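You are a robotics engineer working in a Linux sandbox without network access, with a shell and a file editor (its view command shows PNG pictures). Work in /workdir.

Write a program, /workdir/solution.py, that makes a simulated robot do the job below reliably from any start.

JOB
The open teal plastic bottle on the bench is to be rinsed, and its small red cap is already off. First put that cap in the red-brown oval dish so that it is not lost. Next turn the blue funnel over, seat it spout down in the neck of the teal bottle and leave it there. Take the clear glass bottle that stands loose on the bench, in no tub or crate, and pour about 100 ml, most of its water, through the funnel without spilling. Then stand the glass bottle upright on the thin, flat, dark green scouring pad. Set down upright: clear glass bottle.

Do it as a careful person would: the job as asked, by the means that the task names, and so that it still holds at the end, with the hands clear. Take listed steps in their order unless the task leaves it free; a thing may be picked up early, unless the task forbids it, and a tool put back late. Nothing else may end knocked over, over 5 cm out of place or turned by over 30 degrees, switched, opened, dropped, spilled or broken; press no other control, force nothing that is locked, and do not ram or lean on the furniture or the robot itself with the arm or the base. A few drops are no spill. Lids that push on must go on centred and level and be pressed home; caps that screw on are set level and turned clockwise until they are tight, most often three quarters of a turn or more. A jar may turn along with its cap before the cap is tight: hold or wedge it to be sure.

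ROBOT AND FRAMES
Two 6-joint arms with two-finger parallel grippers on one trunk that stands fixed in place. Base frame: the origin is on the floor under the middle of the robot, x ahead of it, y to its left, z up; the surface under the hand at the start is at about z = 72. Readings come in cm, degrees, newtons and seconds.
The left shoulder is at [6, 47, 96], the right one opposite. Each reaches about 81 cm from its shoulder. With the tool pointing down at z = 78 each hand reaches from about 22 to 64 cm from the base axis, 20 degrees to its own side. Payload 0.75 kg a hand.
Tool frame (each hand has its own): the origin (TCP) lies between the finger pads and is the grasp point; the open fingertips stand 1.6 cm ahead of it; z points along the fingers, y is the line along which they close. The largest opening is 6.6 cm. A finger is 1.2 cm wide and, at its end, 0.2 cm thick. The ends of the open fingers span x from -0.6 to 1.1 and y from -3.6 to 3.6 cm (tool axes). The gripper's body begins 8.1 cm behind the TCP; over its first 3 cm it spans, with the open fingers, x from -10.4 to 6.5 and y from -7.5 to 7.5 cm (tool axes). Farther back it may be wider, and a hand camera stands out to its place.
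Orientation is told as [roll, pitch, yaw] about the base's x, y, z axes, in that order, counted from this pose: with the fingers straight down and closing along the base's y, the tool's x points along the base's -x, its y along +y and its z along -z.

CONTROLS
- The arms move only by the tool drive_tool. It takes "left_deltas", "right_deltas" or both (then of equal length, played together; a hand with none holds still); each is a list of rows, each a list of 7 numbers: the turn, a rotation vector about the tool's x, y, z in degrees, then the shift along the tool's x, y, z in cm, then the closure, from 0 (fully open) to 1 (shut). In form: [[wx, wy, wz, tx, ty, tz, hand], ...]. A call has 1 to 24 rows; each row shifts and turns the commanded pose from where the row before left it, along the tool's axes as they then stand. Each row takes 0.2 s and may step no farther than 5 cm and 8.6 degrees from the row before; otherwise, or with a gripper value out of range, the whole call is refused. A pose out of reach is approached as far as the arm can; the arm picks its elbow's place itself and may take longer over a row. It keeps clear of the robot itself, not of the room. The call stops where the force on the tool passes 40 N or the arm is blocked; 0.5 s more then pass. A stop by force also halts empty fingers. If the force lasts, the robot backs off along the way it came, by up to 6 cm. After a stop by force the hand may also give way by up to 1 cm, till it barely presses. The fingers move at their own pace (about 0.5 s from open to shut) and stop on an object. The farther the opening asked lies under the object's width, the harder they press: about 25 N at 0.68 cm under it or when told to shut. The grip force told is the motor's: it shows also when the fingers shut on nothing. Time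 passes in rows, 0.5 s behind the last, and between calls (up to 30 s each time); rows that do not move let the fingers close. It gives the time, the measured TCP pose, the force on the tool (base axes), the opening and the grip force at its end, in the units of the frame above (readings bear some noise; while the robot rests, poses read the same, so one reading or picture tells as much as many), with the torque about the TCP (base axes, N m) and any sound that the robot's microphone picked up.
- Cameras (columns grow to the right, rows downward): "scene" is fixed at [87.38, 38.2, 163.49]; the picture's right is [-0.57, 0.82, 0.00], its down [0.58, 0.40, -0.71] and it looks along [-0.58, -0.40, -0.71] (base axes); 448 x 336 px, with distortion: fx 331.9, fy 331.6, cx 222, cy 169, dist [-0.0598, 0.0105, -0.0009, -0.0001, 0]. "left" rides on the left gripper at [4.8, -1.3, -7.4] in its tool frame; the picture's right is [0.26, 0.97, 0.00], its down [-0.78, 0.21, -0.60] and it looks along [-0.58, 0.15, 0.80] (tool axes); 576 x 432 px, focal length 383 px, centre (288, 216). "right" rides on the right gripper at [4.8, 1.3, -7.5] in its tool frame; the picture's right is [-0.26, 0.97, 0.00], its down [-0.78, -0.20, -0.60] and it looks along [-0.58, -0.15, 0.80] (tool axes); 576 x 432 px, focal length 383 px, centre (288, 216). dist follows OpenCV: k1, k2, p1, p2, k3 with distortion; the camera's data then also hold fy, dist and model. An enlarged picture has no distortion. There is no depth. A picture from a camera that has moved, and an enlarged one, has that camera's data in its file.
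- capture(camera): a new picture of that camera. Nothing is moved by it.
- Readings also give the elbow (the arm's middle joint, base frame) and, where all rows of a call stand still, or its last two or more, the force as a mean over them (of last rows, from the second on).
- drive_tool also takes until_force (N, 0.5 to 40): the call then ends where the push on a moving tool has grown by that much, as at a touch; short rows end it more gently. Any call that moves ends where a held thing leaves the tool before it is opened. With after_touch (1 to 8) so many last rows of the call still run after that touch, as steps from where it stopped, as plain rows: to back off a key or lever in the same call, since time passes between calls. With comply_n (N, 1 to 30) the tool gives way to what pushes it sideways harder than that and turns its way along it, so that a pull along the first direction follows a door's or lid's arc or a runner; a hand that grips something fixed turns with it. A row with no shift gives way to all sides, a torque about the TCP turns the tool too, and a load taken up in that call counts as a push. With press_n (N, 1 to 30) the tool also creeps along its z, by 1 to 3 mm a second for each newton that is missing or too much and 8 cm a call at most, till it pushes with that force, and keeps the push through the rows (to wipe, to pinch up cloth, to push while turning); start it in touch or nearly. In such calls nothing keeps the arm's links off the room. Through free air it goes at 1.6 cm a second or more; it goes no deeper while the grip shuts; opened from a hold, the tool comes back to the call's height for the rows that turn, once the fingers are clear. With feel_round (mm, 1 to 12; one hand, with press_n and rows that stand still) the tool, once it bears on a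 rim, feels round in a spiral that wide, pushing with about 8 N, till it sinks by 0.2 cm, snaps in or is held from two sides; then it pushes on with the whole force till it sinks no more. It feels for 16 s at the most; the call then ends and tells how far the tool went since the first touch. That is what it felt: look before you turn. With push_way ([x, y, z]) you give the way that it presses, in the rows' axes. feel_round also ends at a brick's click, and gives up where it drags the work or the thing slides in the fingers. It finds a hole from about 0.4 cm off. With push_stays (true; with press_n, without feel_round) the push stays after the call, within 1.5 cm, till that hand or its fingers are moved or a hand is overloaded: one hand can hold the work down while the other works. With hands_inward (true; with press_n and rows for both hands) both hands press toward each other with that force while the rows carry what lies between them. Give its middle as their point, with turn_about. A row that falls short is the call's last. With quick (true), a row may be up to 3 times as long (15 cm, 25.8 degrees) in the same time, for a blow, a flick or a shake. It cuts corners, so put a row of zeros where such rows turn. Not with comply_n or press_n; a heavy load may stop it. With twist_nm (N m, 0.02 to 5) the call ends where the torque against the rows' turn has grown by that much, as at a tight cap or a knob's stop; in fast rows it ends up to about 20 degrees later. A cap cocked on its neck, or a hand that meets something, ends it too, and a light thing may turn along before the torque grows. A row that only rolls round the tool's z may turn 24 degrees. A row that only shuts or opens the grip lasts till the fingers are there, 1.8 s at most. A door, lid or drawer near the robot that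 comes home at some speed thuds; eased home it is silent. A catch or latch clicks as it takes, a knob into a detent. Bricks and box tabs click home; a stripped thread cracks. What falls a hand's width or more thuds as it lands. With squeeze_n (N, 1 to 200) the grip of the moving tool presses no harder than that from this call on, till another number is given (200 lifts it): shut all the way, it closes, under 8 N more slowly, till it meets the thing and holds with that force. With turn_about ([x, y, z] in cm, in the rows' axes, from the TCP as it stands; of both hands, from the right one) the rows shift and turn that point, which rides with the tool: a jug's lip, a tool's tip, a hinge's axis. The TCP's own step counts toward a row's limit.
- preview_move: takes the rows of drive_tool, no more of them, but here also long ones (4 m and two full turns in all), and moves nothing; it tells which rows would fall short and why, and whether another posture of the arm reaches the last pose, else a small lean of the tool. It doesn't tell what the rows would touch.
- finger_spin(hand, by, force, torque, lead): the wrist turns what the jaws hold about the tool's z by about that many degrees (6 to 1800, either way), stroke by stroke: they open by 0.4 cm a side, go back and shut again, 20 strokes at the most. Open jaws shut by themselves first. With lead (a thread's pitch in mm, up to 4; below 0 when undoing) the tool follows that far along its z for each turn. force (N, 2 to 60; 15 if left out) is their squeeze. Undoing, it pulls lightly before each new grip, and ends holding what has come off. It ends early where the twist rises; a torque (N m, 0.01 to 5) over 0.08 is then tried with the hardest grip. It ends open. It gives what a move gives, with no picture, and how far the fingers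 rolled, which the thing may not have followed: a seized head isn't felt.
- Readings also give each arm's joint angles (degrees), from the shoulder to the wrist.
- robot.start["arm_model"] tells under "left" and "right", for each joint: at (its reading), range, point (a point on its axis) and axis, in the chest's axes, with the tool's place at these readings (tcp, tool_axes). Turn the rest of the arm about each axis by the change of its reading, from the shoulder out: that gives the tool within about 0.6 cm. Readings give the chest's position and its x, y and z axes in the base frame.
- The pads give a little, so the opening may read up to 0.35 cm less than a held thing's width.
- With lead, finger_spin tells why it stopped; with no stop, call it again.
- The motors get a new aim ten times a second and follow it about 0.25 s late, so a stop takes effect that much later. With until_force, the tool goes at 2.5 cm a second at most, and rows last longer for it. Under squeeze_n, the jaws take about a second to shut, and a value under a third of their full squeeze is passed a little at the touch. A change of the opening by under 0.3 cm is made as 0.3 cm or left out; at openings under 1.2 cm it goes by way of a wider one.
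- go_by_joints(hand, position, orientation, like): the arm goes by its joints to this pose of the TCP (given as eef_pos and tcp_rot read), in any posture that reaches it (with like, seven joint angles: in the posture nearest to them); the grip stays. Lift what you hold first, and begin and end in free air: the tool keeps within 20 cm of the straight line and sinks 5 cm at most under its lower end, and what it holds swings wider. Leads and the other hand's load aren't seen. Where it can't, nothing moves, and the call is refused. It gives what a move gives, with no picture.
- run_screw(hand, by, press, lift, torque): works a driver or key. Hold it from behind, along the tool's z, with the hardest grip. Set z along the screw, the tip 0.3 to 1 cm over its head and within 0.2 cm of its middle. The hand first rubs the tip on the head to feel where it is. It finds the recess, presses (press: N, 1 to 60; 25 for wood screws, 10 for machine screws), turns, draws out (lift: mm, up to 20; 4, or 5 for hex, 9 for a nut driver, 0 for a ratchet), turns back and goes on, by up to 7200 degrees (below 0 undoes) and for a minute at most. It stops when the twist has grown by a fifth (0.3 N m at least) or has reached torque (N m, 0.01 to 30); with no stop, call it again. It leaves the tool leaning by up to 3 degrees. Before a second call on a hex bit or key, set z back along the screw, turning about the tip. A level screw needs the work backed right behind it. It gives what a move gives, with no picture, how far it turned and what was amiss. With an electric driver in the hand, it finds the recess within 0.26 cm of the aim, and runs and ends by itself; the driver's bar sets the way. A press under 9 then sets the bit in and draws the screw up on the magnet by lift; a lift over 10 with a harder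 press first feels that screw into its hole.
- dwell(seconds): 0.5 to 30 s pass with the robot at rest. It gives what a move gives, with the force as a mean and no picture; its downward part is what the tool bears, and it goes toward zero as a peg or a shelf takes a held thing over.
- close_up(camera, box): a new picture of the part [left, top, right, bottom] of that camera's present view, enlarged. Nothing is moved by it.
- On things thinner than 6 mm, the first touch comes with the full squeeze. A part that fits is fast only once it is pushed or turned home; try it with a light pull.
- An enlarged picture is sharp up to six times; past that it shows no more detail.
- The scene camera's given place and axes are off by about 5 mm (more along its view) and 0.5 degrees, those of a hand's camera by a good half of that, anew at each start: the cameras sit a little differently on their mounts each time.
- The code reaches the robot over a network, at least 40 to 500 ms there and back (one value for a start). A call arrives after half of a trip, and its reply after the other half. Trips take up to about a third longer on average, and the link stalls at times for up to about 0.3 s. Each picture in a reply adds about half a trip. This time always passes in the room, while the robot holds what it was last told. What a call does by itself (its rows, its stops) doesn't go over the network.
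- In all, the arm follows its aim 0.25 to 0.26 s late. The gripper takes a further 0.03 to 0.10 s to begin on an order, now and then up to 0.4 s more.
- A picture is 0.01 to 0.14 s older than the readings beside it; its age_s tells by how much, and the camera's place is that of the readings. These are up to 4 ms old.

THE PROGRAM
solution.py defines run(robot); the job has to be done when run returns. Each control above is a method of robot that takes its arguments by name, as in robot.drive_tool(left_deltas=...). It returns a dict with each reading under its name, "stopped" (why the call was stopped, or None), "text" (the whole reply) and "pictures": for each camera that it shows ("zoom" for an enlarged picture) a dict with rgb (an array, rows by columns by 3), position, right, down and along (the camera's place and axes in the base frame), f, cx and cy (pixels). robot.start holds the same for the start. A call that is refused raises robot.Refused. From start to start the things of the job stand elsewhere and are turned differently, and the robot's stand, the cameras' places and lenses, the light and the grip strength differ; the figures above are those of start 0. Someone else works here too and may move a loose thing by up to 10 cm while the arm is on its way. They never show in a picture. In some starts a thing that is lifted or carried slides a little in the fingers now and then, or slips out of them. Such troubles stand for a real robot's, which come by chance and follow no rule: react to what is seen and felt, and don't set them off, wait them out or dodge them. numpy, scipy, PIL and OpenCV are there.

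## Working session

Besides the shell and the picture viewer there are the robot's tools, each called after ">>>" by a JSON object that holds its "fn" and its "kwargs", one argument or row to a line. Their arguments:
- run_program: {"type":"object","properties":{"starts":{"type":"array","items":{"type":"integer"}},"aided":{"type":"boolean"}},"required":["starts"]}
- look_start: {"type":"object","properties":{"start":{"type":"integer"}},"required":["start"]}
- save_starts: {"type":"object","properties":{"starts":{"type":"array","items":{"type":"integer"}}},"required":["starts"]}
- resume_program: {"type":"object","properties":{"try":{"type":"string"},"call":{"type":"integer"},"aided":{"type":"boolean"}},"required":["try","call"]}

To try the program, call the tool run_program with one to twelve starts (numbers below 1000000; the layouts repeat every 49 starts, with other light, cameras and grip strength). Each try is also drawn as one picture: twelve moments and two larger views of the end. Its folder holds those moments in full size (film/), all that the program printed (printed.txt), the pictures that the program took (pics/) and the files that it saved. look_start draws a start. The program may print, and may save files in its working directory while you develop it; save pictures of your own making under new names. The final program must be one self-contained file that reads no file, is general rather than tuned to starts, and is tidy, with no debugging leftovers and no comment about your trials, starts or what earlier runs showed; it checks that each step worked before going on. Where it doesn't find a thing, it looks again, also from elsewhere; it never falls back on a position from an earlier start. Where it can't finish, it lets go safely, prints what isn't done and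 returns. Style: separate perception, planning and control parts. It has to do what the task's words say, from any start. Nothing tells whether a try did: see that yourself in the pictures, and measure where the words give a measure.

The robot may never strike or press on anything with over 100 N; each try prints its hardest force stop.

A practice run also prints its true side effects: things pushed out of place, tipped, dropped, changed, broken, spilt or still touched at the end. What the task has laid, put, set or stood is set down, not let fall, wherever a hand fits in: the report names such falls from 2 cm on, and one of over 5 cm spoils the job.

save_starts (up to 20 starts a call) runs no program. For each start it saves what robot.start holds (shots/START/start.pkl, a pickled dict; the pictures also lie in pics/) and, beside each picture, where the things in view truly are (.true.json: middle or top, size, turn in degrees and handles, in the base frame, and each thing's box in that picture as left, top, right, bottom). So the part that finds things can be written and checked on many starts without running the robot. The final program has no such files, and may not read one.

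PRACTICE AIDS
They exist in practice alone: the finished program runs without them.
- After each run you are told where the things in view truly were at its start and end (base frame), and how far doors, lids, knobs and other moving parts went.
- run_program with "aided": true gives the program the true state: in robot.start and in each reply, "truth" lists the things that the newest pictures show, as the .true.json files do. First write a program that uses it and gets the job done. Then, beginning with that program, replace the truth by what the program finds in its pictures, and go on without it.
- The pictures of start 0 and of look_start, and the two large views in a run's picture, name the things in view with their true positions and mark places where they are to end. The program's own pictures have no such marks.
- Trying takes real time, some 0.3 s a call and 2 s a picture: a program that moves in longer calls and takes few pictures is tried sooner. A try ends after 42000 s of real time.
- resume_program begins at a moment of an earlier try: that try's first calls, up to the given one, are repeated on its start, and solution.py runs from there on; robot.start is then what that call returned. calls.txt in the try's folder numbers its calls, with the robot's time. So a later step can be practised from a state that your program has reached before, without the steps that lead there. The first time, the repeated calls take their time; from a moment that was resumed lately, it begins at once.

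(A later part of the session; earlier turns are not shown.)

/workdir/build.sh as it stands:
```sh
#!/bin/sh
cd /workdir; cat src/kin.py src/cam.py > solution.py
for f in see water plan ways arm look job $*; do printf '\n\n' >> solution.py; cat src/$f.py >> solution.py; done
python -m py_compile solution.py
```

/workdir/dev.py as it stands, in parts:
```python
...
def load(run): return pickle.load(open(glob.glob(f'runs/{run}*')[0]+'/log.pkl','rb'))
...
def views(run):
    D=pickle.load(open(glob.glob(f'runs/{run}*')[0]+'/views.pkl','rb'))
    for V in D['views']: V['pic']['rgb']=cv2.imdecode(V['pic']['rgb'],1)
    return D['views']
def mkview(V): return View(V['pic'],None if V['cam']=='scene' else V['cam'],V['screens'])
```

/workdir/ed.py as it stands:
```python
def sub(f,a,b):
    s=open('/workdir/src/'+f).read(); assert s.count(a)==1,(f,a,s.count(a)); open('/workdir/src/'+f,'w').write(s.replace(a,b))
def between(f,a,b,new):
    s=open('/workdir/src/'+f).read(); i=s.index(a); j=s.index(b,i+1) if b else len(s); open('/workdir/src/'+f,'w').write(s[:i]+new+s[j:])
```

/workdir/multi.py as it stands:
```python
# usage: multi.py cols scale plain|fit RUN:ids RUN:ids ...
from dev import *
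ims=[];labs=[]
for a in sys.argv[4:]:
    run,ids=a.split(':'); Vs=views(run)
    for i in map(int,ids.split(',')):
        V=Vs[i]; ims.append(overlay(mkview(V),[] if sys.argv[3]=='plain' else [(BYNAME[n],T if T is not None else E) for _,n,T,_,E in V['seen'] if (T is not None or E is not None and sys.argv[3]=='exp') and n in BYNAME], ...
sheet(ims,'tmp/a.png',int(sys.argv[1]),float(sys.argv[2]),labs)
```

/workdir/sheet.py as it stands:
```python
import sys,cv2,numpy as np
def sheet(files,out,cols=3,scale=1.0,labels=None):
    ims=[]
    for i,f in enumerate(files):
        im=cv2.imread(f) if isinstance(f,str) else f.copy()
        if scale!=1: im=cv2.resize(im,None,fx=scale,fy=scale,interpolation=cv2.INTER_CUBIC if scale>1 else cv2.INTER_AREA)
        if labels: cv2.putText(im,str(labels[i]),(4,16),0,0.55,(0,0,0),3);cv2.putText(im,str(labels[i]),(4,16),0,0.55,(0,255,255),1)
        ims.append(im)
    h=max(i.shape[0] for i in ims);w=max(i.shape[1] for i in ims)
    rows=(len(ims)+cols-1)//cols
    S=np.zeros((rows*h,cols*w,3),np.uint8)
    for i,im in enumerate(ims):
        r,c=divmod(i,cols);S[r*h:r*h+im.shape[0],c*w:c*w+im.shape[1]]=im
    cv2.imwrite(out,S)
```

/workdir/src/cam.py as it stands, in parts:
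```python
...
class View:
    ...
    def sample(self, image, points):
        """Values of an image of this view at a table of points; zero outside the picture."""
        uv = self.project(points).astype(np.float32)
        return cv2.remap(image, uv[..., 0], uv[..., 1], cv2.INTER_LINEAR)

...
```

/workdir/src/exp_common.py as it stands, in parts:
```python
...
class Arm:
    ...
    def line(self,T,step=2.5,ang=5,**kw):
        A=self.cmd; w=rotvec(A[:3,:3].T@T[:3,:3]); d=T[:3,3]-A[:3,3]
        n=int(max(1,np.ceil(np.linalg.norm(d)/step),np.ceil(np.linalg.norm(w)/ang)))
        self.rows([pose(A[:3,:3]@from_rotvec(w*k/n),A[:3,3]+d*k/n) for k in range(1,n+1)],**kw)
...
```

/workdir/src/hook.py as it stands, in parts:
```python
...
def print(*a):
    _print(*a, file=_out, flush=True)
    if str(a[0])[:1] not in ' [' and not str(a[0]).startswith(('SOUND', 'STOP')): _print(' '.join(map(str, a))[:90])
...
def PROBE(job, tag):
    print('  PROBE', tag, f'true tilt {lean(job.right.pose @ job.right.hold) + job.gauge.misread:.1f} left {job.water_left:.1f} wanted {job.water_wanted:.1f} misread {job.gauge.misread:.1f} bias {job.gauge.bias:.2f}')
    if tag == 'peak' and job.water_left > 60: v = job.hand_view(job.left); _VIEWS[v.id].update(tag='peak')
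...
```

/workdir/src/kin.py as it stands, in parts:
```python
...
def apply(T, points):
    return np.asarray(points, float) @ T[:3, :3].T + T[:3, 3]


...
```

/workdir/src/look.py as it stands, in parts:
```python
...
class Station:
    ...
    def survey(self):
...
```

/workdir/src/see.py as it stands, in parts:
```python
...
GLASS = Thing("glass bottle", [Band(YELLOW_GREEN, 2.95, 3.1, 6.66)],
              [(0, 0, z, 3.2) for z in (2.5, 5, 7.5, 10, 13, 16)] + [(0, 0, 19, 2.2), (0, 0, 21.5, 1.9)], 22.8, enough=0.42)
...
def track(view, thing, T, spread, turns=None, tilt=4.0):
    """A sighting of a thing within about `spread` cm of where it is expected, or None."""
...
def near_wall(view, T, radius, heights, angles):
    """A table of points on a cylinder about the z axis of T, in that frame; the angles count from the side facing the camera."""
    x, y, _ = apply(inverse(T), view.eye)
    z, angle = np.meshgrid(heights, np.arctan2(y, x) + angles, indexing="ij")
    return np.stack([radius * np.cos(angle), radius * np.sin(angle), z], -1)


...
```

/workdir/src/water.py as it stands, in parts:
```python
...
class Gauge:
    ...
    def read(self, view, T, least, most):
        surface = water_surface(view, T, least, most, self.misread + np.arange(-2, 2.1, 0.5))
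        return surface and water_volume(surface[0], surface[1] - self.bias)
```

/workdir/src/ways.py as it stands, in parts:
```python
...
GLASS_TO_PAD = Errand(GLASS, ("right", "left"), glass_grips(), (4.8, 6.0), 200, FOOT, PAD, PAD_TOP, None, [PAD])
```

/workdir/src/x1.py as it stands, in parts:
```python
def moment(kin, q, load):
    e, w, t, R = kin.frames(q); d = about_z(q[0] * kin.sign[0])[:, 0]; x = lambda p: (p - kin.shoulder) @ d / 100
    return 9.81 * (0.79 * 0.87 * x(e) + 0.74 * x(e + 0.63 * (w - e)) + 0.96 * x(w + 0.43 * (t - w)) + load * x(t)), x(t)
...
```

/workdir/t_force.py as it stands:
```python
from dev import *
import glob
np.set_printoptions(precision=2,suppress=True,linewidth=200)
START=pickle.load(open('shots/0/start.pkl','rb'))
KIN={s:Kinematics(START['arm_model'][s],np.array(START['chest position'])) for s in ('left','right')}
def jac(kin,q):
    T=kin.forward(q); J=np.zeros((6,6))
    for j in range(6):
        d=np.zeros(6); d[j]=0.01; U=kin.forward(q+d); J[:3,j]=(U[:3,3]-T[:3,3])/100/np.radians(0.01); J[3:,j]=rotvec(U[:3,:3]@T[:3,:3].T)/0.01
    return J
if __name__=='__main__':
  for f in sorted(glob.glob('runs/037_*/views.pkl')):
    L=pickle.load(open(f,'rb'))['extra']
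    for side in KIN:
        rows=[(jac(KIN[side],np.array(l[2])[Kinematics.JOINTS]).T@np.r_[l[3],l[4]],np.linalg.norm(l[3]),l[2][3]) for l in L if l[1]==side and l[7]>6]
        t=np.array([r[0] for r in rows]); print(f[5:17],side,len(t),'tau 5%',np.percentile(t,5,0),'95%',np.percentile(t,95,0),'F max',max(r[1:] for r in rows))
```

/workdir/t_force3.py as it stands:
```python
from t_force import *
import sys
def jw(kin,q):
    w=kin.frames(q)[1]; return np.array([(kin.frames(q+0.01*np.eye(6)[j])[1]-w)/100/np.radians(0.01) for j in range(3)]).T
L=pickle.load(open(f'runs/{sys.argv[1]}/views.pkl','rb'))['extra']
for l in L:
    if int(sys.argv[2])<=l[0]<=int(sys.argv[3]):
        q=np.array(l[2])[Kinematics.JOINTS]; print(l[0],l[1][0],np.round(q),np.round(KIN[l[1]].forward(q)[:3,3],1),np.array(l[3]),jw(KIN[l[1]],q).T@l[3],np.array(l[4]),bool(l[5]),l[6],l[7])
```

>>> {"fn": "run_program", "kwargs": {
  "starts": [101,127,102,105,116,138],
  "aided": true
}}

```text
start 101: the program crashed; ended at 37 s after 15 calls; force stops 0; side effects: red crate is still touched; picture: runs/039_start101/film.png
truly, at the start (base frame, cm): 
truly, at the end (base frame, cm): 
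Traceback (most recent call last):
  File "solution.py", line 1679, in run
    _run(_ROBOT[0]); job = _JOB[0]
    ~~~~^^^^^^^^^^^
  File "solution.py", line 1699, in _run
    job.pick(arm, e)
    ~~~~~~~~^^^^^^^^
  File "solution.py", line 1651, in g
    r = _ROBOT[0]; print(f'[{r.t:.0f}s c{r.n}] {name}', *[getattr(x, 'side', getattr(getattr(x, 'thing', x), 'name', '')) for x in a]); return f(self, *a, **k)
                                                                                                                                               ~^^^^^^^^^^^^^^^
  File "solution.py", line 1262, in pick
    chosen = self.go(arm, lambda: self.planner[arm].plan_pick(errand))
  File "solution.py", line 1134, in go
    arm.follow(plan.path, speed)
    ~~~~~~~~~~^^^^^^^^^^^^^^^^^^
  File "solution.py", line 1668, in _follow
    try: _fol(self, path, speed, **k)
         ~~~~^^^^^^^^^^^^^^^^^^^^^^^^
  File "solution.py", line 1027, in follow
    self._drive(straight(self.command, first, 2.8) + others, **options)
    ~~~~~~~~~~~^^^^^^^^^^^^^^^^^^^^^^^^^^^^^^^^^^^^^^^^^^^^^^^^^^^^^^^^
  File "solution.py", line 1007, in _drive
    raise Stopped(self, reply["stopped"])
<run_path>.Stopped: stopped in row 11 (right hand): the arm was blocked (forearm on something outside); the commanded pose is now the measured one

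start 127: the program crashed; ended at 23 s after 9 calls; force stops 0; side effects: red crate is still touched; picture: runs/039_start127/film.png
truly, at the start (base frame, cm): lid middle [32.0, 15.0, 73.4], turned -90.0 degrees; soap dish middle [24.3, 38.8, 73.5], turned -81.0 degrees; funnel middle [57.6, 22.7, 78.2], turned 26.0 degrees; thick bleach bottle middle [50.0, -5.8, 85.1], turned -113.0 degrees; dirty bottle middle [44.2, -26.5, 83.4], turned 173.0 degrees; scouring pad middle [61.1, -3.6, 72.3], its own corners [[57.5, 3.5, 72.3], [55.7, -8.8, 72.3], [64.4, -10.7, 72.5], [66.1, 1.7, 72.3]], 100% lying open; clean bottle middle [57.5, -51.6, 84.2], turned 9.0 degrees; clean bottle middle [59.6, -44.7, 84.2], turned 128.0 degrees
truly, at the end (base frame, cm): lid middle [32.0, 15.0, 73.4], turned -90.0 degrees; soap dish middle [24.3, 38.8, 73.5], turned -81.0 degrees; funnel middle [57.6, 22.7, 78.2], turned 26.0 degrees; thick bleach bottle middle [50.0, -5.8, 85.1], turned -113.0 degrees; dirty bottle middle [44.2, -26.5, 83.4], turned 173.0 degrees; scouring pad middle [61.1, -3.6, 72.3], its own corners [[57.5, 3.5, 72.3], [55.7, -8.8, 72.3], [64.4, -10.7, 72.5], [66.1, 1.7, 72.3]], 100% lying open; clean bottle middle [59.6, -44.7, 84.2], turned 128.0 degrees; clean bottle middle [57.5, -51.6, 84.2], turned 9.0 degrees; clean bottle middle [66.4, -46.8, 84.2], turned 156.0 degrees; marble opener middle [48.5, -52.0, 72.9], turned -131.0 degrees; clean bottle middle [64.3, -53.5, 84.2], turned 32.0 degrees; clean bottle middle [73.0, -48.8, 84.2], turned 169.0 degrees; clean bottle middle [71.1, -55.4, 84.2], turned -12.0 degrees; seat pad middle [51.0, 75.3, 107.3], its own corners [[43.9, 96.4, 107.3], [33.7, 63.0, 107.5], [57.4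, 54.9, 107.3], [67.6, 88.3, 107.4]], 100% lying open; clean bottle middle [68.9, -62.1, 84.2], turned -20.0 degrees; clean bottle crate middle [73.3, -59.8, 89.5], turned -16.0 degrees
Traceback (most recent call last):
  File "solution.py", line 1679, in run
    _run(_ROBOT[0]); job = _JOB[0]
    ~~~~^^^^^^^^^^^
  File "solution.py", line 1699, in _run
    job.pick(arm, e)
    ~~~~~~~~^^^^^^^^
  File "solution.py", line 1651, in g
    r = _ROBOT[0]; print(f'[{r.t:.0f}s c{r.n}] {name}', *[getattr(x, 'side', getattr(getattr(x, 'thing', x), 'name', '')) for x in a]); return f(self, *a, **k)
                                                                                                                                               ~^^^^^^^^^^^^^^^
  File "solution.py", line 1262, in pick
    chosen = self.go(arm, lambda: self.planner[arm].plan_pick(errand))
  File "solution.py", line 1134, in go
    arm.follow(plan.path, speed)
    ~~~~~~~~~~^^^^^^^^^^^^^^^^^^
  File "solution.py", line 1668, in _follow
    try: _fol(self, path, speed, **k)
         ~~~~^^^^^^^^^^^^^^^^^^^^^^^^
  File "solution.py", line 1027, in follow
    self._drive(straight(self.command, first, 2.8) + others, **options)
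    ~~~~~~~~~~~^^^^^^^^^^^^^^^^^^^^^^^^^^^^^^^^^^^^^^^^^^^^^^^^^^^^^^^^
  File "solution.py", line 1007, in _drive
    raise Stopped(self, reply["stopped"])
<run_path>.Stopped: stopped in row 5 (right hand): the arm was blocked; the commanded pose is now the measured one

start 102: the program ran to its end; ended at 136 s after 57 calls; force stops 0; side effects: loose bottle was dropped, not set down; picture: runs/039_start102/film.png
truly, at the start (base frame, cm): 
truly, at the end (base frame, cm): 
r34 q -1 106 rose 5.1 M 8.1 tau 5.2 
r38 q 5 98 rose 3.7 M 9.1 tau 6.1 
r41 q 11 90 rose 3.6 M 10.0 tau 6.4 
r43 q 15 85 rose 3.1 M 10.5 tau 6.4 
r45 q 19 79 rose 3.4 M 11.1 tau 6.5 
r47 q 23 73 rose 3.1 M 11.7 tau 7.0 
r49 q 27 66 rose 2.7 M 12.2 tau 7.0 
r51 q 32 58 rose 2.1 M 12.8 tau 7.7

start 105: the program ran to its end; ended at 123 s after 58 calls; force stops 0; side effects: none; picture: runs/039_start105/film.png
truly, at the start (base frame, cm): lid middle [32.0, 5.0, 73.4], turned -90.0 degrees; soap dish middle [26.7, 29.0, 73.5], turned -124.0 degrees; funnel middle [48.6, 17.5, 78.2], turned 155.0 degrees; thick bleach bottle middle [28.7, -10.6, 85.1], turned -61.0 degrees; dirty bottle middle [44.4, -32.6, 83.4], turned 165.0 degrees; scouring pad middle [61.1, -13.6, 72.3], its own corners [[57.5, -6.5, 72.3], [55.7, -18.8, 72.3], [64.4, -20.7, 72.5], [66.1, -8.3, 72.3]], 100% lying open
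truly, at the end (base frame, cm): 
r34 q -1 106 rose 4.8 M 8.1 tau 4.8 
r38 q 5 98 rose 3.7 M 9.2 tau 5.5 
r41 q 11 90 rose 3.7 M 10.0 tau 5.9 
r43 q 15 85 rose 3.5 M 10.6 tau 6.4 
r45 q 19 79 rose 3.4 M 11.1 tau 6.3 
r47 q 23 73 rose 3.5 M 11.7 tau 7.2 
r49 q 27 66 rose 3.1 M 12.2 tau 6.7 
r51 q 32 58 rose 2.6 M 12.8 tau 7.9

start 116: the program crashed; ended at 22 s after 9 calls; force stops 0; side effects: red crate is still touched; picture: runs/039_start116/film.png
truly, at the start (base frame, cm): lid middle [27.0, 10.0, 73.4], turned -90.0 degrees; soap dish middle [28.3, 23.6, 73.5], turned 76.0 degrees; funnel middle [46.9, 21.4, 78.2], turned 112.0 degrees; thick bleach bottle middle [41.5, -8.7, 85.1], turned -96.0 degrees; dirty bottle middle [34.4, -30.6, 83.4], turned -93.0 degrees; scouring pad middle [56.1, -8.6, 72.3], its own corners [[52.5, -1.5, 72.3], [50.7, -13.8, 72.3], [59.4, -15.7, 72.5], [61.1, -3.3, 72.3]], 100% lying open; clean bottle middle [52.5, -56.6, 84.2], turned 9.0 degrees; clean bottle middle [54.6, -49.7, 84.2], turned 128.0 degrees
truly, at the end (base frame, cm): 
Traceback (most recent call last):
  File "solution.py", line 1679, in run
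    _run(_ROBOT[0]); job = _JOB[0]
    ~~~~^^^^^^^^^^^
  File "solution.py", line 1699, in _run
    job.pick(arm, e)
    ~~~~~~~~^^^^^^^^
  File "solution.py", line 1651, in g
    r = _ROBOT[0]; print(f'[{r.t:.0f}s c{r.n}] {name}', *[getattr(x, 'side', getattr(getattr(x, 'thing', x), 'name', '')) for x in a]); return f(self, *a, **k)
                                                                                                                                               ~^^^^^^^^^^^^^^^
  File "solution.py", line 1262, in pick
    chosen = self.go(arm, lambda: self.planner[arm].plan_pick(errand))
  File "solution.py", line 1134, in go
    arm.follow(plan.path, speed)
    ~~~~~~~~~~^^^^^^^^^^^^^^^^^^
  File "solution.py", line 1668, in _follow
    try: _fol(self, path, speed, **k)
         ~~~~^^^^^^^^^^^^^^^^^^^^^^^^
  File "solution.py", line 1027, in follow
    self._drive(straight(self.command, first, 2.8) + others, **options)
    ~~~~~~~~~~~^^^^^^^^^^^^^^^^^^^^^^^^^^^^^^^^^^^^^^^^^^^^^^^^^^^^^^^^
  File "solution.py", line 1007, in _drive
    raise Stopped(self, reply["stopped"])
<run_path>.Stopped: stopped in row 8 (right hand): the arm was blocked (forearm on something outside); the commanded pose is now the measured one

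start 138: the program ran to its end; ended at 118 s after 54 calls; force stops 0; side effects: none; picture: runs/039_start138/film.png
truly, at the start (base frame, cm): 
truly, at the end (base frame, cm): 
r34 q -2 106 rose 4.2 M 8.1 tau 5.7 
r38 q 5 98 rose 3.8 M 9.1 tau 6.5 
r41 q 11 91 rose 3.4 M 9.9 tau 6.1 
r43 q 15 85 rose 3.8 M 10.5 tau 6.1 
r45 q 19 79 rose 3.1 M 11.1 tau 7.1 
r47 q 23 73 rose 2.8 M 11.6 tau 7.5 
r49 q 27 66 rose 2.9 M 12.2 tau 7.3 
r51 q 32 58 rose 2.7 M 12.8 tau 7.9
```

```bash
cd /workdir && tail -8 runs/039_start102/trace.txt | cut -c1-220; python t_force3.py 039_start102 46 60; python t_force3.py 039_start105 46 60; python - <<'EOF'
from ed import *
between('x1.py','    for n in (0, 1)','    e = GLASS_TO_PAD','    job.survey()\n')
EOF
./build.sh hook x1
```

```text
r49 q 27 66 rose 2.7 M 12.2 tau 7.0 
r51 q 32 58 rose 2.1 M 12.8 tau 7.7 
[109s c48] set_down right 
  plan right None 0.0s
  v10 c49 in hand: [ 0.   -0.   -0.95]
STOP 53 stopped in row 4 (right hand): the force on the tool changed by as much as  ('right', [47.2, -8.61, 86.85], [4.3, 1.6, -3.1], [29.5, 34.7, 0.0, 102.9, -74.5, -43.1, 48.4])
  OFFPATH right [  30.   12.   81. -120.  -50.  112.] -> [[30.0, 10.0, 83.0, -118.0, -48.0, 109.0], [30.0, 11.0, 85.0, -116.0, -48.0, 107.0], [30.0, 11.0, 86.0, -115.0, -47.0, 105.0], [30.0, 11.0, 88.0, -113.0, -46.0, 10
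[128s c53] let_go right    
46 r [  30.   30.   56. -119.  -50.  111.] [ 54.4  -4.  114.6] [13.3  7.1 -7.8] [-0.22  7.69  2.64] [ 0.02 -0.01  0.01] False 12 5.31
47 r [  30.   17.   79. -120.  -50.  112.] [ 48.2  -7.5 111.3] [22.3 11.9 -1.7] [-0.35  6.86 -0.21] [0.12 0.14 0.18] False 24 5.31
48 r [  30.   12.   81. -120.  -50.  112.] [ 46.7  -8.4 113.7] [21.7 11.3 -0.5] [-0.43  6.6  -0.31] [0.1  0.2  0.33] False 4 5.31
50 r [  30.   14.   94. -107.  -44.   92.] [ 46.4  -8.7 107. ] [2.1 1.  2.1] [-0.07 -0.43 -0.81] [-0.02  0.15  0.45] False 24 5.31
51 r [ 30.  22. 101. -90. -41.  70.] [47.  -8.6 97.6] [2.4 2.9 2.4] [ 0.56 -0.67 -1.17] [-0.23 -0.17 -0.23] False 24 5.31
52 r [ 30.  33. 103. -75. -43.  50.] [47.3 -8.5 88. ] [2.2 0.9 1.6] [-0.13 -0.67 -0.84] [-0.37 -0.06 -0.22] False 24 5.31
53 r [ 30.  35. 103. -74. -43.  48.] [47.1 -8.6 86.8] [ 4.3  1.6 -3.1] [-0.31  1.27 -0.38] [0.37 0.11 0.15] True 24 5.31
54 r [ 30.  35. 103. -73. -43.  48.] [47.4 -8.6 87. ] [ 6.1  3.5 -2.5] [ 0.02  0.99 -1.05] [0.1  0.06 0.03] False 4 6.59
55 r [ 27.  30. 108. -75. -46.  47.] [ 46.6 -11.2  88.7] [12.6  9.2 -8.6] [ 1.03  3.55 -1.72] [-0.29  0.   -0.36] False 6 6.59
56 r [ 24.  27. 112. -78. -47.  48.] [ 46.1 -13.8  89.6] [12.8  7.  -7.3] [ 0.49  3.06 -1.81] [-0.29 -0.08 -0.35] False 5 6.59
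57 r [ 20.  23. 117. -80. -50.  47.] [ 45.1 -16.7  90.7] [13.   7.  -7.4] [ 0.76  3.1  -1.87] [-0.29  0.01 -0.35] False 6 6.59
46 r [ 30.  30.  56.  61.  50. -69.] [ 54.3  -4.  114.5] [  4.6   3.3 -13. ] [0.29 7.91 4.  ] [ 0.26 -0.12 -0.27] False 12 5.48
47 r [ 30.  17.  79.  60.  50. -69.] [ 48.1  -7.6 110.9] [19.7 10.5 -2.7] [-0.28  6.5   0.09] [-0.19  0.12  0.33] False 24 5.48
48 r [ 30.  13.  81.  60.  50. -69.] [ 46.8  -8.5 113.6] [18.5 12.2 -2.6] [0.62 6.87 0.36] [ 0.21 -0.16 -0.38] False 4 5.48
50 r [ 30.  14.  93.  73.  44. -87.] [ 46.5  -8.8 106.9] [ 1.  -0.3  1.7] [-0.31 -0.57 -0.55] [-0.07  0.06  0.35] False 24 5.48
51 r [  30.   22.  101.   89.   42. -109.] [46.8 -8.6 97.5] [2.6 0.2 1.1] [-0.46 -0.23 -0.66] [-0.01  0.01  0.24] False 24 5.48
52 r [  30.   33.  103.  105.   43. -130.] [47.  -8.6 87.8] [-0.5 -0.6  0.4] [-0.12 -0.17  0.08] [-0.4  -0.09 -0.18] False 24 5.48
53 r [  30.   36.  103.  106.   43. -133.] [46.7 -8.6 85.7] [ 5.2  3.3 -5.9] [ 0.12  2.37 -0.24] [0.41 0.07 0.16] True 24 5.48
54 r [  30.   36.  103.  106.   43. -132.] [46.6 -8.5 85.7] [ 0.1  0.2 -3.7] [0.05 1.55 0.68] [ 0.03 -0.01 -0.03] False 4 6.61
55 r [  28.   32.  108.  104.   45. -132.] [ 46.  -10.7  87.4] [11.1  8.1 -8.9] [ 0.82  3.57 -1.33] [-0.42 -0.07 -0.21] False 6 6.61
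56 r [  25.   29.  112.  104.   47. -133.] [ 45.6 -13.1  88. ] [10.7  6.7 -7.5] [ 0.63  2.95 -1.45] [-0.24 -0.01 -0.32] False 5 6.61
57 r [  22.   26.  114.  100.   49. -132.] [ 45.  -15.2  88.9] [10.7  6.3 -8.7] [ 0.68  3.44 -1.16] [-0.28 -0.05 -0.37] False 5 6.61
58 r [  20.   24.  116.   99.   50. -132.] [ 44.8 -16.5  89.5] [ 9.4  6.9 -8.2] [ 1.18  3.24 -1.01] [-0.26 -0.02 -0.33] False 2 6.61
```

>>> {"fn": "run_program", "kwargs": {
  "starts": [101,127],
  "aided": true
}}

```text
start 101: the program ran to its end; ended at 144 s after 62 calls; force stops 0; side effects: loose bottle tipped; bleach bottle tipped; spilled 33 ml or g; bleach bottle was pushed out of place; bleach bottle is still touched; loose bottle was dropped, not set down; picture: runs/040_start101/film.png
truly, at the start (base frame, cm): 
truly, at the end (base frame, cm): 
r34 q -1 106 rose 5.2 M 8.2 tau 5.0 
r38 q 5 98 rose 3.4 M 9.1 tau 6.2 
r41 q 11 91 rose 3.2 M 10.0 tau 6.4 
r43 q 15 85 rose 3.2 M 10.6 tau 6.7 
r45 q 19 79 rose 2.8 M 11.1 tau 7.3 
r47 q 23 73 rose 3.0 M 11.7 tau 7.7 
r49 q 27 66 rose 2.7 M 12.2 tau 8.1 
r51 q 32 58 rose 0.2 M 12.8 tau 13.9

start 127: the program ran to its end; ended at 132 s after 57 calls; force stops 1, the hardest at 40 N; side effects: loose bottle tipped; bleach bottle tipped; spilled 37 ml or g; bleach bottle was pushed out of place; loose bottle was dropped, not set down; something was spilt; picture: runs/040_start127/film.png
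truly, at the start (base frame, cm): lid middle [32.0, 15.0, 73.4], turned -90.0 degrees; soap dish middle [24.3, 38.8, 73.5], turned -81.0 degrees; funnel middle [57.6, 22.7, 78.2], turned 26.0 degrees; thick bleach bottle middle [50.0, -5.8, 85.1], turned -113.0 degrees; dirty bottle middle [44.2, -26.5, 83.4], turned 173.0 degrees; scouring pad middle [61.1, -3.6, 72.3], its own corners [[57.5, 3.5, 72.3], [55.7, -8.8, 72.3], [64.4, -10.7, 72.5], [66.1, 1.7, 72.3]], 100% lying open; clean bottle middle [57.5, -51.6, 84.2], turned 9.0 degrees; clean bottle middle [59.6, -44.7, 84.2], turned 128.0 degrees
truly, at the end (base frame, cm): 
r34 q -0 106 rose 5.0 M 8.3 tau 5.3 
r38 q 6 98 rose 3.5 M 9.2 tau 5.7 
r41 q 11 90 rose 3.4 M 10.1 tau 6.2 
r43 q 15 85 rose 3.3 M 10.6 tau 6.4 
r45 q 19 79 rose 3.0 M 11.1 tau 7.3 
r47 q 24 72 rose 3.3 M 11.7 tau 7.0 
r49 q 28 65 rose 3.0 M 12.3 tau 7.8 
r51 q 33 57 rose 0.0 M 12.9 tau 0.3 STOPPED
```

```bash
cd /workdir
cat films.py; grep -h "close_in" -A4 runs/039_start102/trace.txt runs/039_start105/trace.txt runs/040*/trace.txt | grep track | cut -c1-120;  python films.py 3 039_start102:9,10,11 039_start105:9,10,11
```

```text
import sys,glob,cv2,numpy as np
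t=[]
for a in sys.argv[2:]:
    r,ids=a.split(':'); fs=sorted(glob.glob(f'runs/{r}/film/*.png'))
    for i in ids.split(','):
        im=cv2.resize(cv2.imread(fs[int(i)]),(448,336)); cv2.putText(im,r[4:]+' '+fs[int(i)].split('/')[-1],(2,14),0,0.5,(0,255,255)); t.append(im)
c=int(sys.argv[1])
while len(t)%c: t.append(0*t[0])
cv2.imwrite('tmp/a.png',np.vstack([np.hstack(t[i:i+c]) for i in range(0,len(t),c)]))
  v7 c10 right track glass bottle: [ 32.31 -38.02  70.55] ax [-0.04 -0.07  1.  ] sup 0.99 vis 1.00 
  v8 c13 right track glass bottle: [ 31.97 -37.99  70.74] ax [-0.04 -0.07  1.  ] sup 0.99 vis 1.00 
  v9 c16 right track glass bottle: [ 31.8  -38.04  70.94] ax [-0.03 -0.08  1.  ] sup 0.98 vis 0.88 
  v7 c12 right track glass bottle: [ 42.89 -32.77  70.56] ax [-0.07  0.05  1.  ] sup 0.86 vis 0.69 
  v8 c15 right track glass bottle: [ 42.83 -32.51  71.08] ax [-0.07  0.06  1.  ] sup 0.94 vis 1.00 
  v9 c18 right track glass bottle: [ 43.18 -32.57  71.33] ax [-0.07  0.06  1.  ] sup 0.80 vis 0.86 
  v9 c16 right track glass bottle: [ 43.27 -25.46  70.3 ] ax [-0.01  0.06  1.  ] sup 0.87 vis 0.66 
  v11 c22 right track glass bottle: [ 43.68 -25.49  70.14] ax [-0.01  0.05  1.  ] sup 0.83 vis 0.70 
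  v12 c25 right track glass bottle: [ 43.52 -25.56  70.51] ax [-0.02  0.07  1.  ] sup 0.91 vis 1.00 
  v13 c28 right track glass bottle: [ 43.53 -25.56  70.79] ax [-0.02  0.07  1.  ] sup 0.87 vis 0.89 
  v9 c15 right track glass bottle: [ 44.01 -27.86  70.34] ax [-0.08  0.06  1.  ] sup 0.63 vis 0.79 
  v10 c18 right track glass bottle: [ 43.7  -28.01  70.56] ax [-0.08  0.07  0.99] sup 0.78 vis 1.00 
  v11 c21 right track glass bottle: [ 43.66 -28.05  70.81] ax [-0.07  0.08  0.99] sup 0.71 vis 0.88 
```

View /workdir/tmp/a.png

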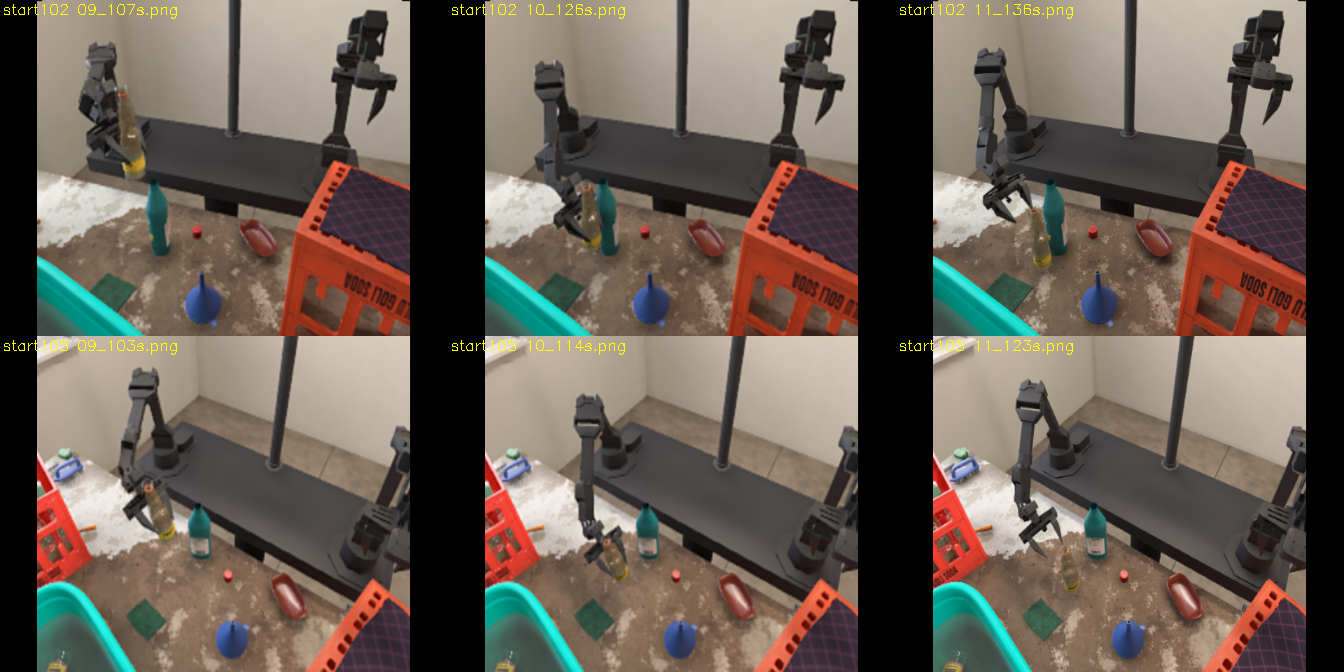

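```bash
cd /workdir && grep -n -B14 -A6 "STOP 58" runs/036_start138/trace.txt | cut -c1-200; sed -n 55,60p runs/036_start138/calls.txt; for r in runs/036_* runs/037_*; do echo $r $(grep -E "PROBE|About" $r/trace.txt | awk '{if($1=="PROBE")printf "%s:%s/%s ",substr($2,1,1),$5,$7; else printf "%s",$2}') $(grep -m1 PROBE $r/trace.txt | cut -d' ' -f10-); done; grep -E "WATER|PROBE|in hand" runs/036_start116/trace.txt
```

```text
33-  v9 c15 left spot red cap: [37.57 -0.37 70.06] ax [0.01 0.01 1.  ] sup 0.95 vis 1.00 err [ 0.57 -0.37]
34-  v9 c15 left spot scouring pad: [ 63.41 -16.61  71.66] ax [0.08 0.04 1.  ] sup 0.95 vis 0.69 err [-2.69  1.99]
35-  plan left 6.8 [  69.   35.   90.  -36.   43. -102.] [18.1 45.5  9.7  3.6 25.9] 1.4s
36-[42s c16] close_in left red cap   
37-  v10 c18 left track red cap: [37.43  1.02 70.36] ax [ 0.01 -0.01  1.  ] sup 1.00 vis 1.00 
38-  v11 c22 left track red cap: [37.56  0.86 70.52] ax [-0.   -0.02  1.  ] sup 0.96 vis 1.00 
39-[73s c38] inspect left red cap
40-  plan left 0.7 [ 40.  22.  88.  15.  65. -71.] [17.7 46.  18.8 19.8 15. ] 0.1s
41-  v12 c40 left spot glass bottle: [ 36.07 -25.96  71.74] ax [ 0.05 -0.    1.  ] sup 0.85 vis 1.00 err [-0.53 -1.26]
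42-  v12 c40 left spot red cap: [36.33 -1.35 70.59] ax [ 0.01 -0.01  1.  ] sup 0.95 vis 1.00 err [-0.67 -1.35]
43-  plan left 6.5 [  65.   44.   66.  -15.   64. -109.] [14.3 40.4 10.6  8.2 24.3] 1.2s
44-[83s c41] close_in left red cap   
45-  v13 c43 left track red cap: [36.85  0.78 70.27] ax [-0.   -0.01  1.  ] sup 0.94 vis 0.96 
46-  v14 c47 left track red cap: [36.97  0.62 70.74] ax [ 0.01 -0.01  1.  ] sup 1.00 vis 1.00 
47:STOP 58 stopped in row 1 (left hand): the force on the tool passed its limit at 50 N (the readings are from after the stop); the commanded pose is now the measured one
48-The left arm stopped: stopped in row 1 (left hand): the force on the tool passed its limit at 50 N (the readings are from after the stop); the commanded pose is now the measured one.
49-[101s c58] recover 
50-[107s c62] cap_into_dish
51-[107s c62] inspect left oval dish
52-  plan left 1.5 [ 61.  14.  99. -15.  72. 111.] [17.6 46.  19.2 12.5 20.9] 0.2s
53-  v15 c65 left spot oval dish: [36.5  27.84 71.54] ax [ 0.04 -0.    1.  ] sup 0.89 vis 1.00 err [-0.3   0.94]
55 97.7 s drive_tool
56 98.7 s drive_tool
57 99.6 s drive_tool
58 100.6 s drive_tool
59 101.5 s drive_tool
60 103.3 s drive_tool
runs/036_start100 p:92.4/72.8 p:94.3/54.4 u:0.3/35.7 97 wanted 32.8 misread 0.0 bias 0.07
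runs/036_start101
runs/036_start102
runs/036_start104 p:94.0/61.8 p:95.0/35.7 p:95.4/27.0 p:96.0/21.0 u:0.2/16.3 106 wanted 21.8 misread -0.2 bias 0.01
runs/036_start105
runs/036_start106 p:93.1/71.1 p:94.8/46.9 p:94.8/29.5 u:7.0/26.2 105 wanted 31.1 misread 3.5 bias -0.05
runs/036_start107 p:92.7/71.3 p:94.3/54.1 p:94.8/32.5 u:3.7/26.0 105 wanted 31.3 misread 1.7 bias -0.15
runs/036_start109 p:93.1/73.4 p:93.6/41.4 p:93.7/32.7 u:-0.1/32.3 101 wanted 33.4 misread -3.5 bias 0.01
runs/036_start111 p:92.6/75.1 p:94.3/56.8 p:94.6/37.2 u:-0.1/33.8 101 wanted 35.1 misread -2.0 bias 0.03
runs/036_start116 p:92.9/75.5 p:93.7/43.5 u:2.0/17.2 118 wanted 35.5 misread 0.7 bias 0.09
runs/036_start127 p:94.1/71.3 p:93.6/39.3 p:94.1/36.8 p:94.9/28.7 u:0.0/28.3 103 wanted 31.3 misread -4.5 bias -0.07
runs/036_start138 p:93.2/74.5 p:93.5/44.2 p:94.3/37.7 u:1.4/33.9 101 wanted 34.5 misread 0.5 bias 0.05
runs/037_start101
runs/037_start102 p:93.2/70.7 p:94.4/40.2 u:4.5/34.7 96 wanted 30.7 misread 2.5 bias 0.05
runs/037_start105 p:92.7/75.0 p:93.7/42.3 u:-0.2/35.9 99 wanted 35.0 misread -7.2 bias 0.15
runs/037_start127 p:94.2/69.5 p:93.8/38.7 p:94.4/34.1 p:95.7/31.3 u:-0.3/30.5 99 wanted 29.5 misread -4.5 bias -0.07
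  v30 c120 in hand: [ 0.23 -0.   -0.75]
  v33 c124 in hand: [ 0.21  0.   -0.75]
  v34 c129 in hand: [ 0.26 -0.   -0.74]
  v35 c132 in hand: [ 0.28 -0.   -0.73]
  v36 c135 in hand: [ 0.28  0.   -0.73]
  v37 c138 in hand: [ 0.3   0.   -0.72]
  v38 c141 in hand: [ 0.28  0.   -0.73]
  v39 c144 in hand: [ 0.28 -0.   -0.73]
  v40 c147 in hand: [ 0.28 -0.   -0.73]
  WATER v34 tilt 37.9 V 135.0 misread -2.0
  WATER v35 tilt 46.0 V 136.1 misread -1.5
  WATER v36 tilt 54.0 V 137.9 misread 0.0
  WATER v37 tilt 62.4 V 140.6 misread 0.0
  WATER v38 tilt 68.1 V 142.5 misread 0.0
  WATER v39 tilt 73.7 V 141.0 misread 1.5
  WATER v40 tilt 78.3 V 141.0 misread 1.5
  PROBE peak true tilt 92.9 left 75.5 wanted 35.5 misread 0.7 bias 0.09
  v43 c157 in hand: [ 0.66 -0.   -0.6 ]
  WATER v43 tilt 78.2 V 60.2 misread 2.7
  PROBE peak true tilt 93.7 left 43.5 wanted 35.5 misread 0.7 bias 0.09
  v45 c167 in hand: [ 0.66 -0.   -0.6 ]
  WATER v45 tilt 78.2 None
  v46 c170 in hand: [ 0.66 -0.   -0.6 ]
  WATER v46 tilt 82.2 None
  v47 c174 in hand: [ 0.66 -0.   -0.6 ]
  WATER v47 tilt 80.2 V 20.3 misread 2.8
  PROBE upright true tilt 2.0 left 17.2 wanted 35.5 misread 0.7 bias 0.09
  v48 c183 in hand: [ 0.63 -0.   -0.6 ]
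  v51 c189 in hand: [ 0.59 -0.   -0.62]
```

```bash
cd /workdir && cat t_up.py | head -30; python - <<'EOF'
import pickle,glob
for f in sorted(glob.glob('runs/03[67]_*/views.pkl')):
    V=pickle.load(open(f,'rb'))['views']; print(f[5:17],[i for i,v in enumerate(V) if v.get('tag')=='end'],end='; ')
EOF
python multi.py 2 0.9 plain 036_start116:43,45,46,47
```

```text
from dev import *
ims=[];labs=[]
for a in sys.argv[1:]:
    run,i=a.split(':'); V=views(run)[int(i)]; v=mkview(V); T=[s[2] for s in V['seen'] if s[1]=='glass bottle'][0]
    e=apply(inverse(T),v.eye)
    wall=near_wall(v,T,2.5,np.arange(4.0,-0.5,-0.02),np.arange(-1.3,1.3,0.01))
    rgb=v.sample(v.smooth,apply(T,wall))+4; f=np.log(rgb[...,0]/rgb[...,2])
    im=np.hstack([np.clip(rgb[...,::-1]*1.3,0,255).astype(np.uint8),cv2.applyColorMap(np.clip((f-np.median(f))*300+128,0,255).astype(np.uint8),cv2.COLORMAP_TURBO)])
    for z in (1,2,3): cv2.putText(im,f'-{z}',(0,int((4-z)*50)+4),0,.4,(255,255,0),1)
    ims.append(im); labs.append(f'{run[-2:]} eye r{np.hypot(*e[:2]):.0f} z{e[2]:.0f}')
sheet(ims,'tmp/a.png',2,1.4,labs)
036_start100 [64]; 036_start101 []; 036_start102 []; 036_start104 [73]; 036_start105 []; 036_start106 [62]; 036_start107 [58]; 036_start109 [56]; 036_start111 [74]; 036_start116 [56]; 036_start127 [63]; 036_start138 [68]; 037_start101 []; 037_start102 [61]; 037_start105 [59]; 037_start127 [61]; 
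```

View /workdir/tmp/a.png

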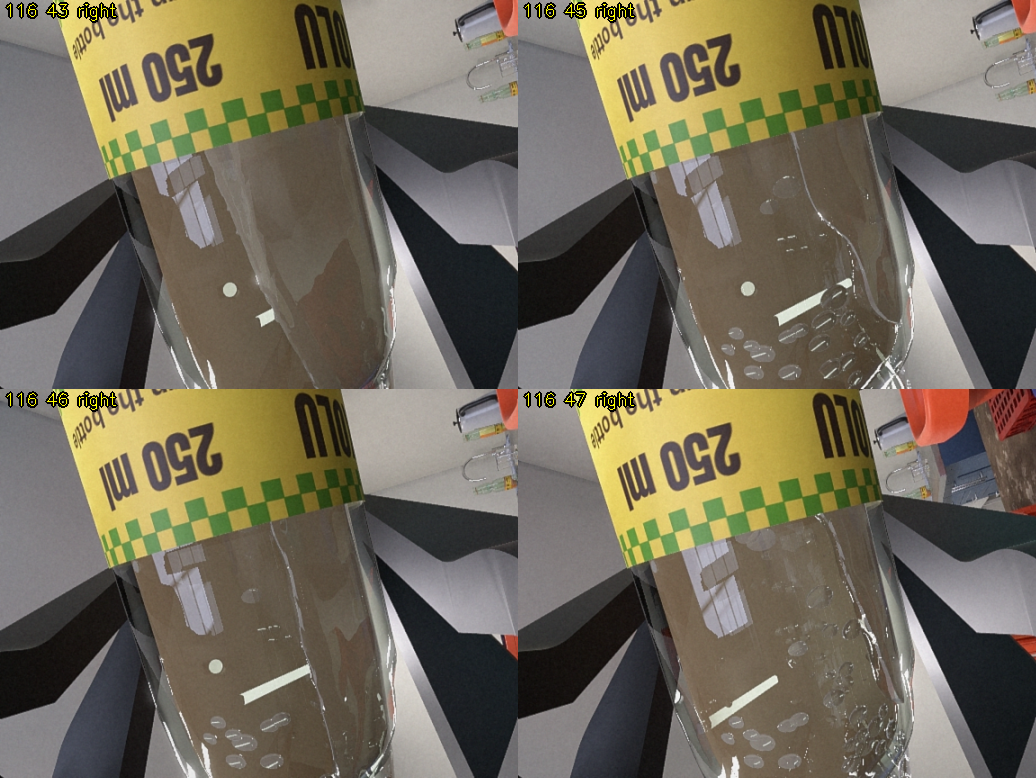

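```bash
cd /workdir && cat > t_end.py <<'EOF'
from dev import *
import glob,re
ims=[];labs=[]
for run in sorted(sum([glob.glob(f'runs/{a}*') for a in sys.argv[1:]],[])):
    try: VV=views(run[5:])
    except Exception: continue
    E=[v for v in VV if v.get('tag')=='end']; m=re.findall(r'PROBE upright.*left ([\d.]+)',open(run+'/trace.txt').read())
    if not E or not m: continue
    V=E[0]; v=mkview(V); s=track(v,GLASS,V['glass'],3.0)
    if s is None: print(run,'none'); continue
    T=s.T
    wall=near_wall(v,T,2.5,np.arange(3.6,-0.2,-0.02),np.arange(-1.3,1.3,0.01))
    rgb=v.sample(v.smooth,apply(T,wall)); im=np.clip(rgb*150/rgb[40:].mean(),0,255).astype(np.uint8)[...,::-1].copy()
    for ml in (10,20,30,40): y=int((3.6-0.7-ml/19.6)*50); cv2.putText(im,f'{ml}',(8,y+4),0,.35,(255,255,0),1); cv2.line(im,(0,y),(7,y),(255,255,0))
    y=int((3.6-0.7-float(m[-1])/19.6)*50); cv2.line(im,(240,y),(260,y),(0,0,255),2)
    ims.append(im); labs.append(f'{run[14:]} gauge {m[-1]}')
sheet(ims,'tmp/a.png',4,1.1,labs)
EOF
python t_end.py 036 037
```

```text
runs/037_start102 none
```

View /workdir/tmp/a.png

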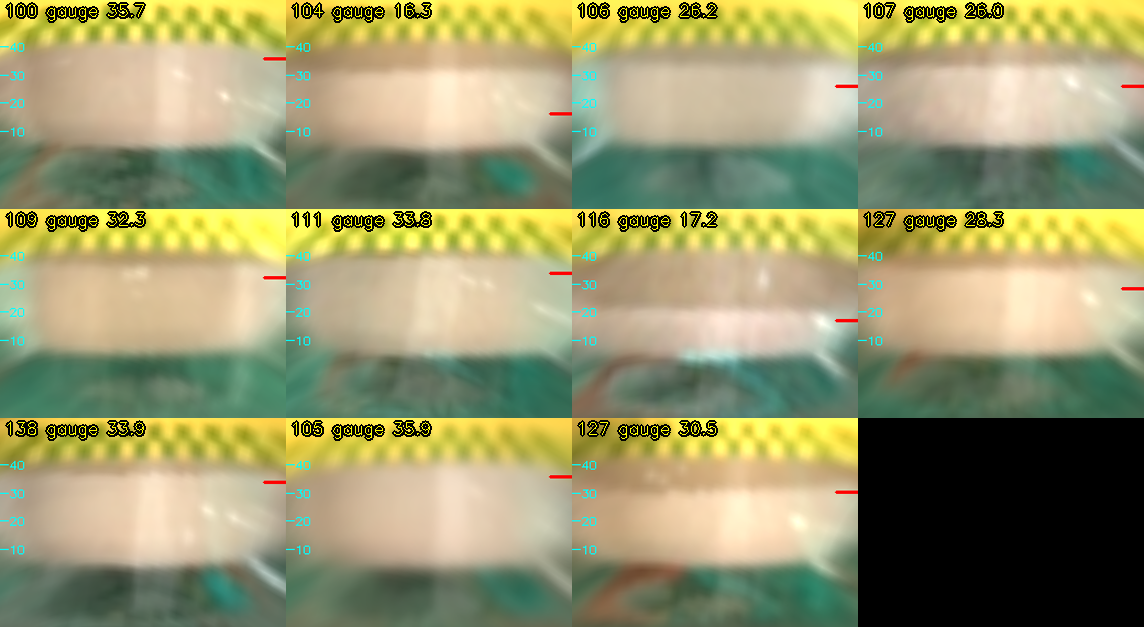

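```bash
cd /workdir && cat > t_rounds.py <<'EOF'
import sys,glob,re
for run in sorted(sum([glob.glob(f'runs/{a}*') for a in sys.argv[1:]],[])):
    out=[]; seen=False; cal=[]
    for l in open(run+'/trace.txt'):
        w=l.split()
        if l.startswith('  PROBE peak'):
            if not seen: out.append(f'V0 {float(w[8])+100:.0f} m{w[10]} b{w[12]} ({" ".join(cal[-4:])})')
            seen=True; out.append(f'| {w[4]}:')
        elif l.startswith('  WATER') and seen: out.append('-' if w[4]=='None' else f'{float(w[5]):.0f}({w[7]})')
        elif l.startswith('  WATER'): cal.append('-' if w[4]=='None' else w[7])
        elif l.startswith('About'): out.append('=> '+w[1])
    if out: print(run[5:].replace('start',''),*out)
EOF
python t_rounds.py 030 031 036 037
```

```text
031_107 V0 133 m-4.0 b-0.01 (- - -5.5 -1.0) | 92.3: 46(-4.5) | 93.5: - 37(-2.0) => 96
031_108 V0 138 m-4.2 b0.17 (-5.0 -4.5 -4.0 -4.0) | 93.4: 60(-2.2) | 93.1: 48(-3.2) => 98
031_110 V0 133 m3.3 b-0.01 (3.5 3.5 3.0 3.0) | 92.9: 67(1.8) | 94.5: 41(2.8) | 95.1: 32(2.8) => 101
031_112 V0 130 m2.5 b0.01 (3.0 2.5 2.5 2.5) | 92.6: 82(0.5) | 94.2: 26(1.0) => 104
031_138 V0 135 m0.5 b0.03 (0.0 0.5 0.5 0.5) | 93.6: 49(2.0) | 93.0: 43(2.0) | 93.5: 36(0.5) => 100
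036_100 V0 133 m0.0 b0.07 (0.0 0.0 0.0 0.0) | 92.4: 91(-2.0) | 94.3: 39(2.0) => 97
036_104 V0 122 m-0.2 b0.01 (0.5 0.0 -0.5 -0.5) | 94.0: 57(0.8) | 95.0: 36(1.2) | 95.4: 29(-0.3) | 96.0: 16(1.8) => 106
036_106 V0 131 m3.5 b-0.05 (3.5 3.5 3.5 3.5) | 93.1: 68(3.0) | 94.8: 36(3.5) | 94.8: - - 24(5.0) => 105
036_107 V0 131 m1.7 b-0.15 (2.0 2.0 1.5 1.0) | 92.7: 80(0.7) | 94.3: 34(3.7) | 94.8: 21(3.7) => 105
036_109 V0 133 m-3.5 b0.01 (-2.5 -3.5 -3.5 -3.5) | 93.1: 54(-1.5) | 93.6: 41(-2.0) | 93.7: 33(-2.0) => 101
036_111 V0 135 m-2.0 b0.03 (-2.0 -2.5 -2.0 -2.0) | 92.6: 91(-3.5) | 94.3: 47(-1.5) | 94.6: 35(-2.5) => 101
036_116 V0 136 m0.7 b0.09 (0.0 0.0 1.5 1.5) | 92.9: 60(2.7) | 93.7: - - 20(2.8) => 118
036_127 V0 131 m-4.5 b-0.07 (-4.0 -4.5 -4.5 -4.5) | 94.1: 48(-2.5) | 93.6: 42(-3.0) | 94.1: 34(-3.0) | 94.9: 26(-4.0) => 103
036_138 V0 134 m0.5 b0.05 (0.0 0.5 0.5 0.5) | 93.2: 61(2.0) | 93.5: 48(2.0) | 94.3: 36(0.5) => 101
037_102 V0 131 m2.5 b0.05 (3.5 2.5 2.0 2.5) | 93.2: 57(4.5) | 94.4: 37(2.5) => 96
037_105 V0 135 m-7.2 b0.15 (-7.5 -7.5 -7.0 -7.0) | 92.7: 61(-5.8) | 93.7: 42(-5.7) => 99
037_127 V0 130 m-4.5 b-0.07 (-4.0 -4.5 -5.0 -4.5) | 94.2: 49(-4.0) | 93.8: 39(-3.5) | 94.4: 36(-5.0) | 95.7: 28(-6.0) => 99
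```

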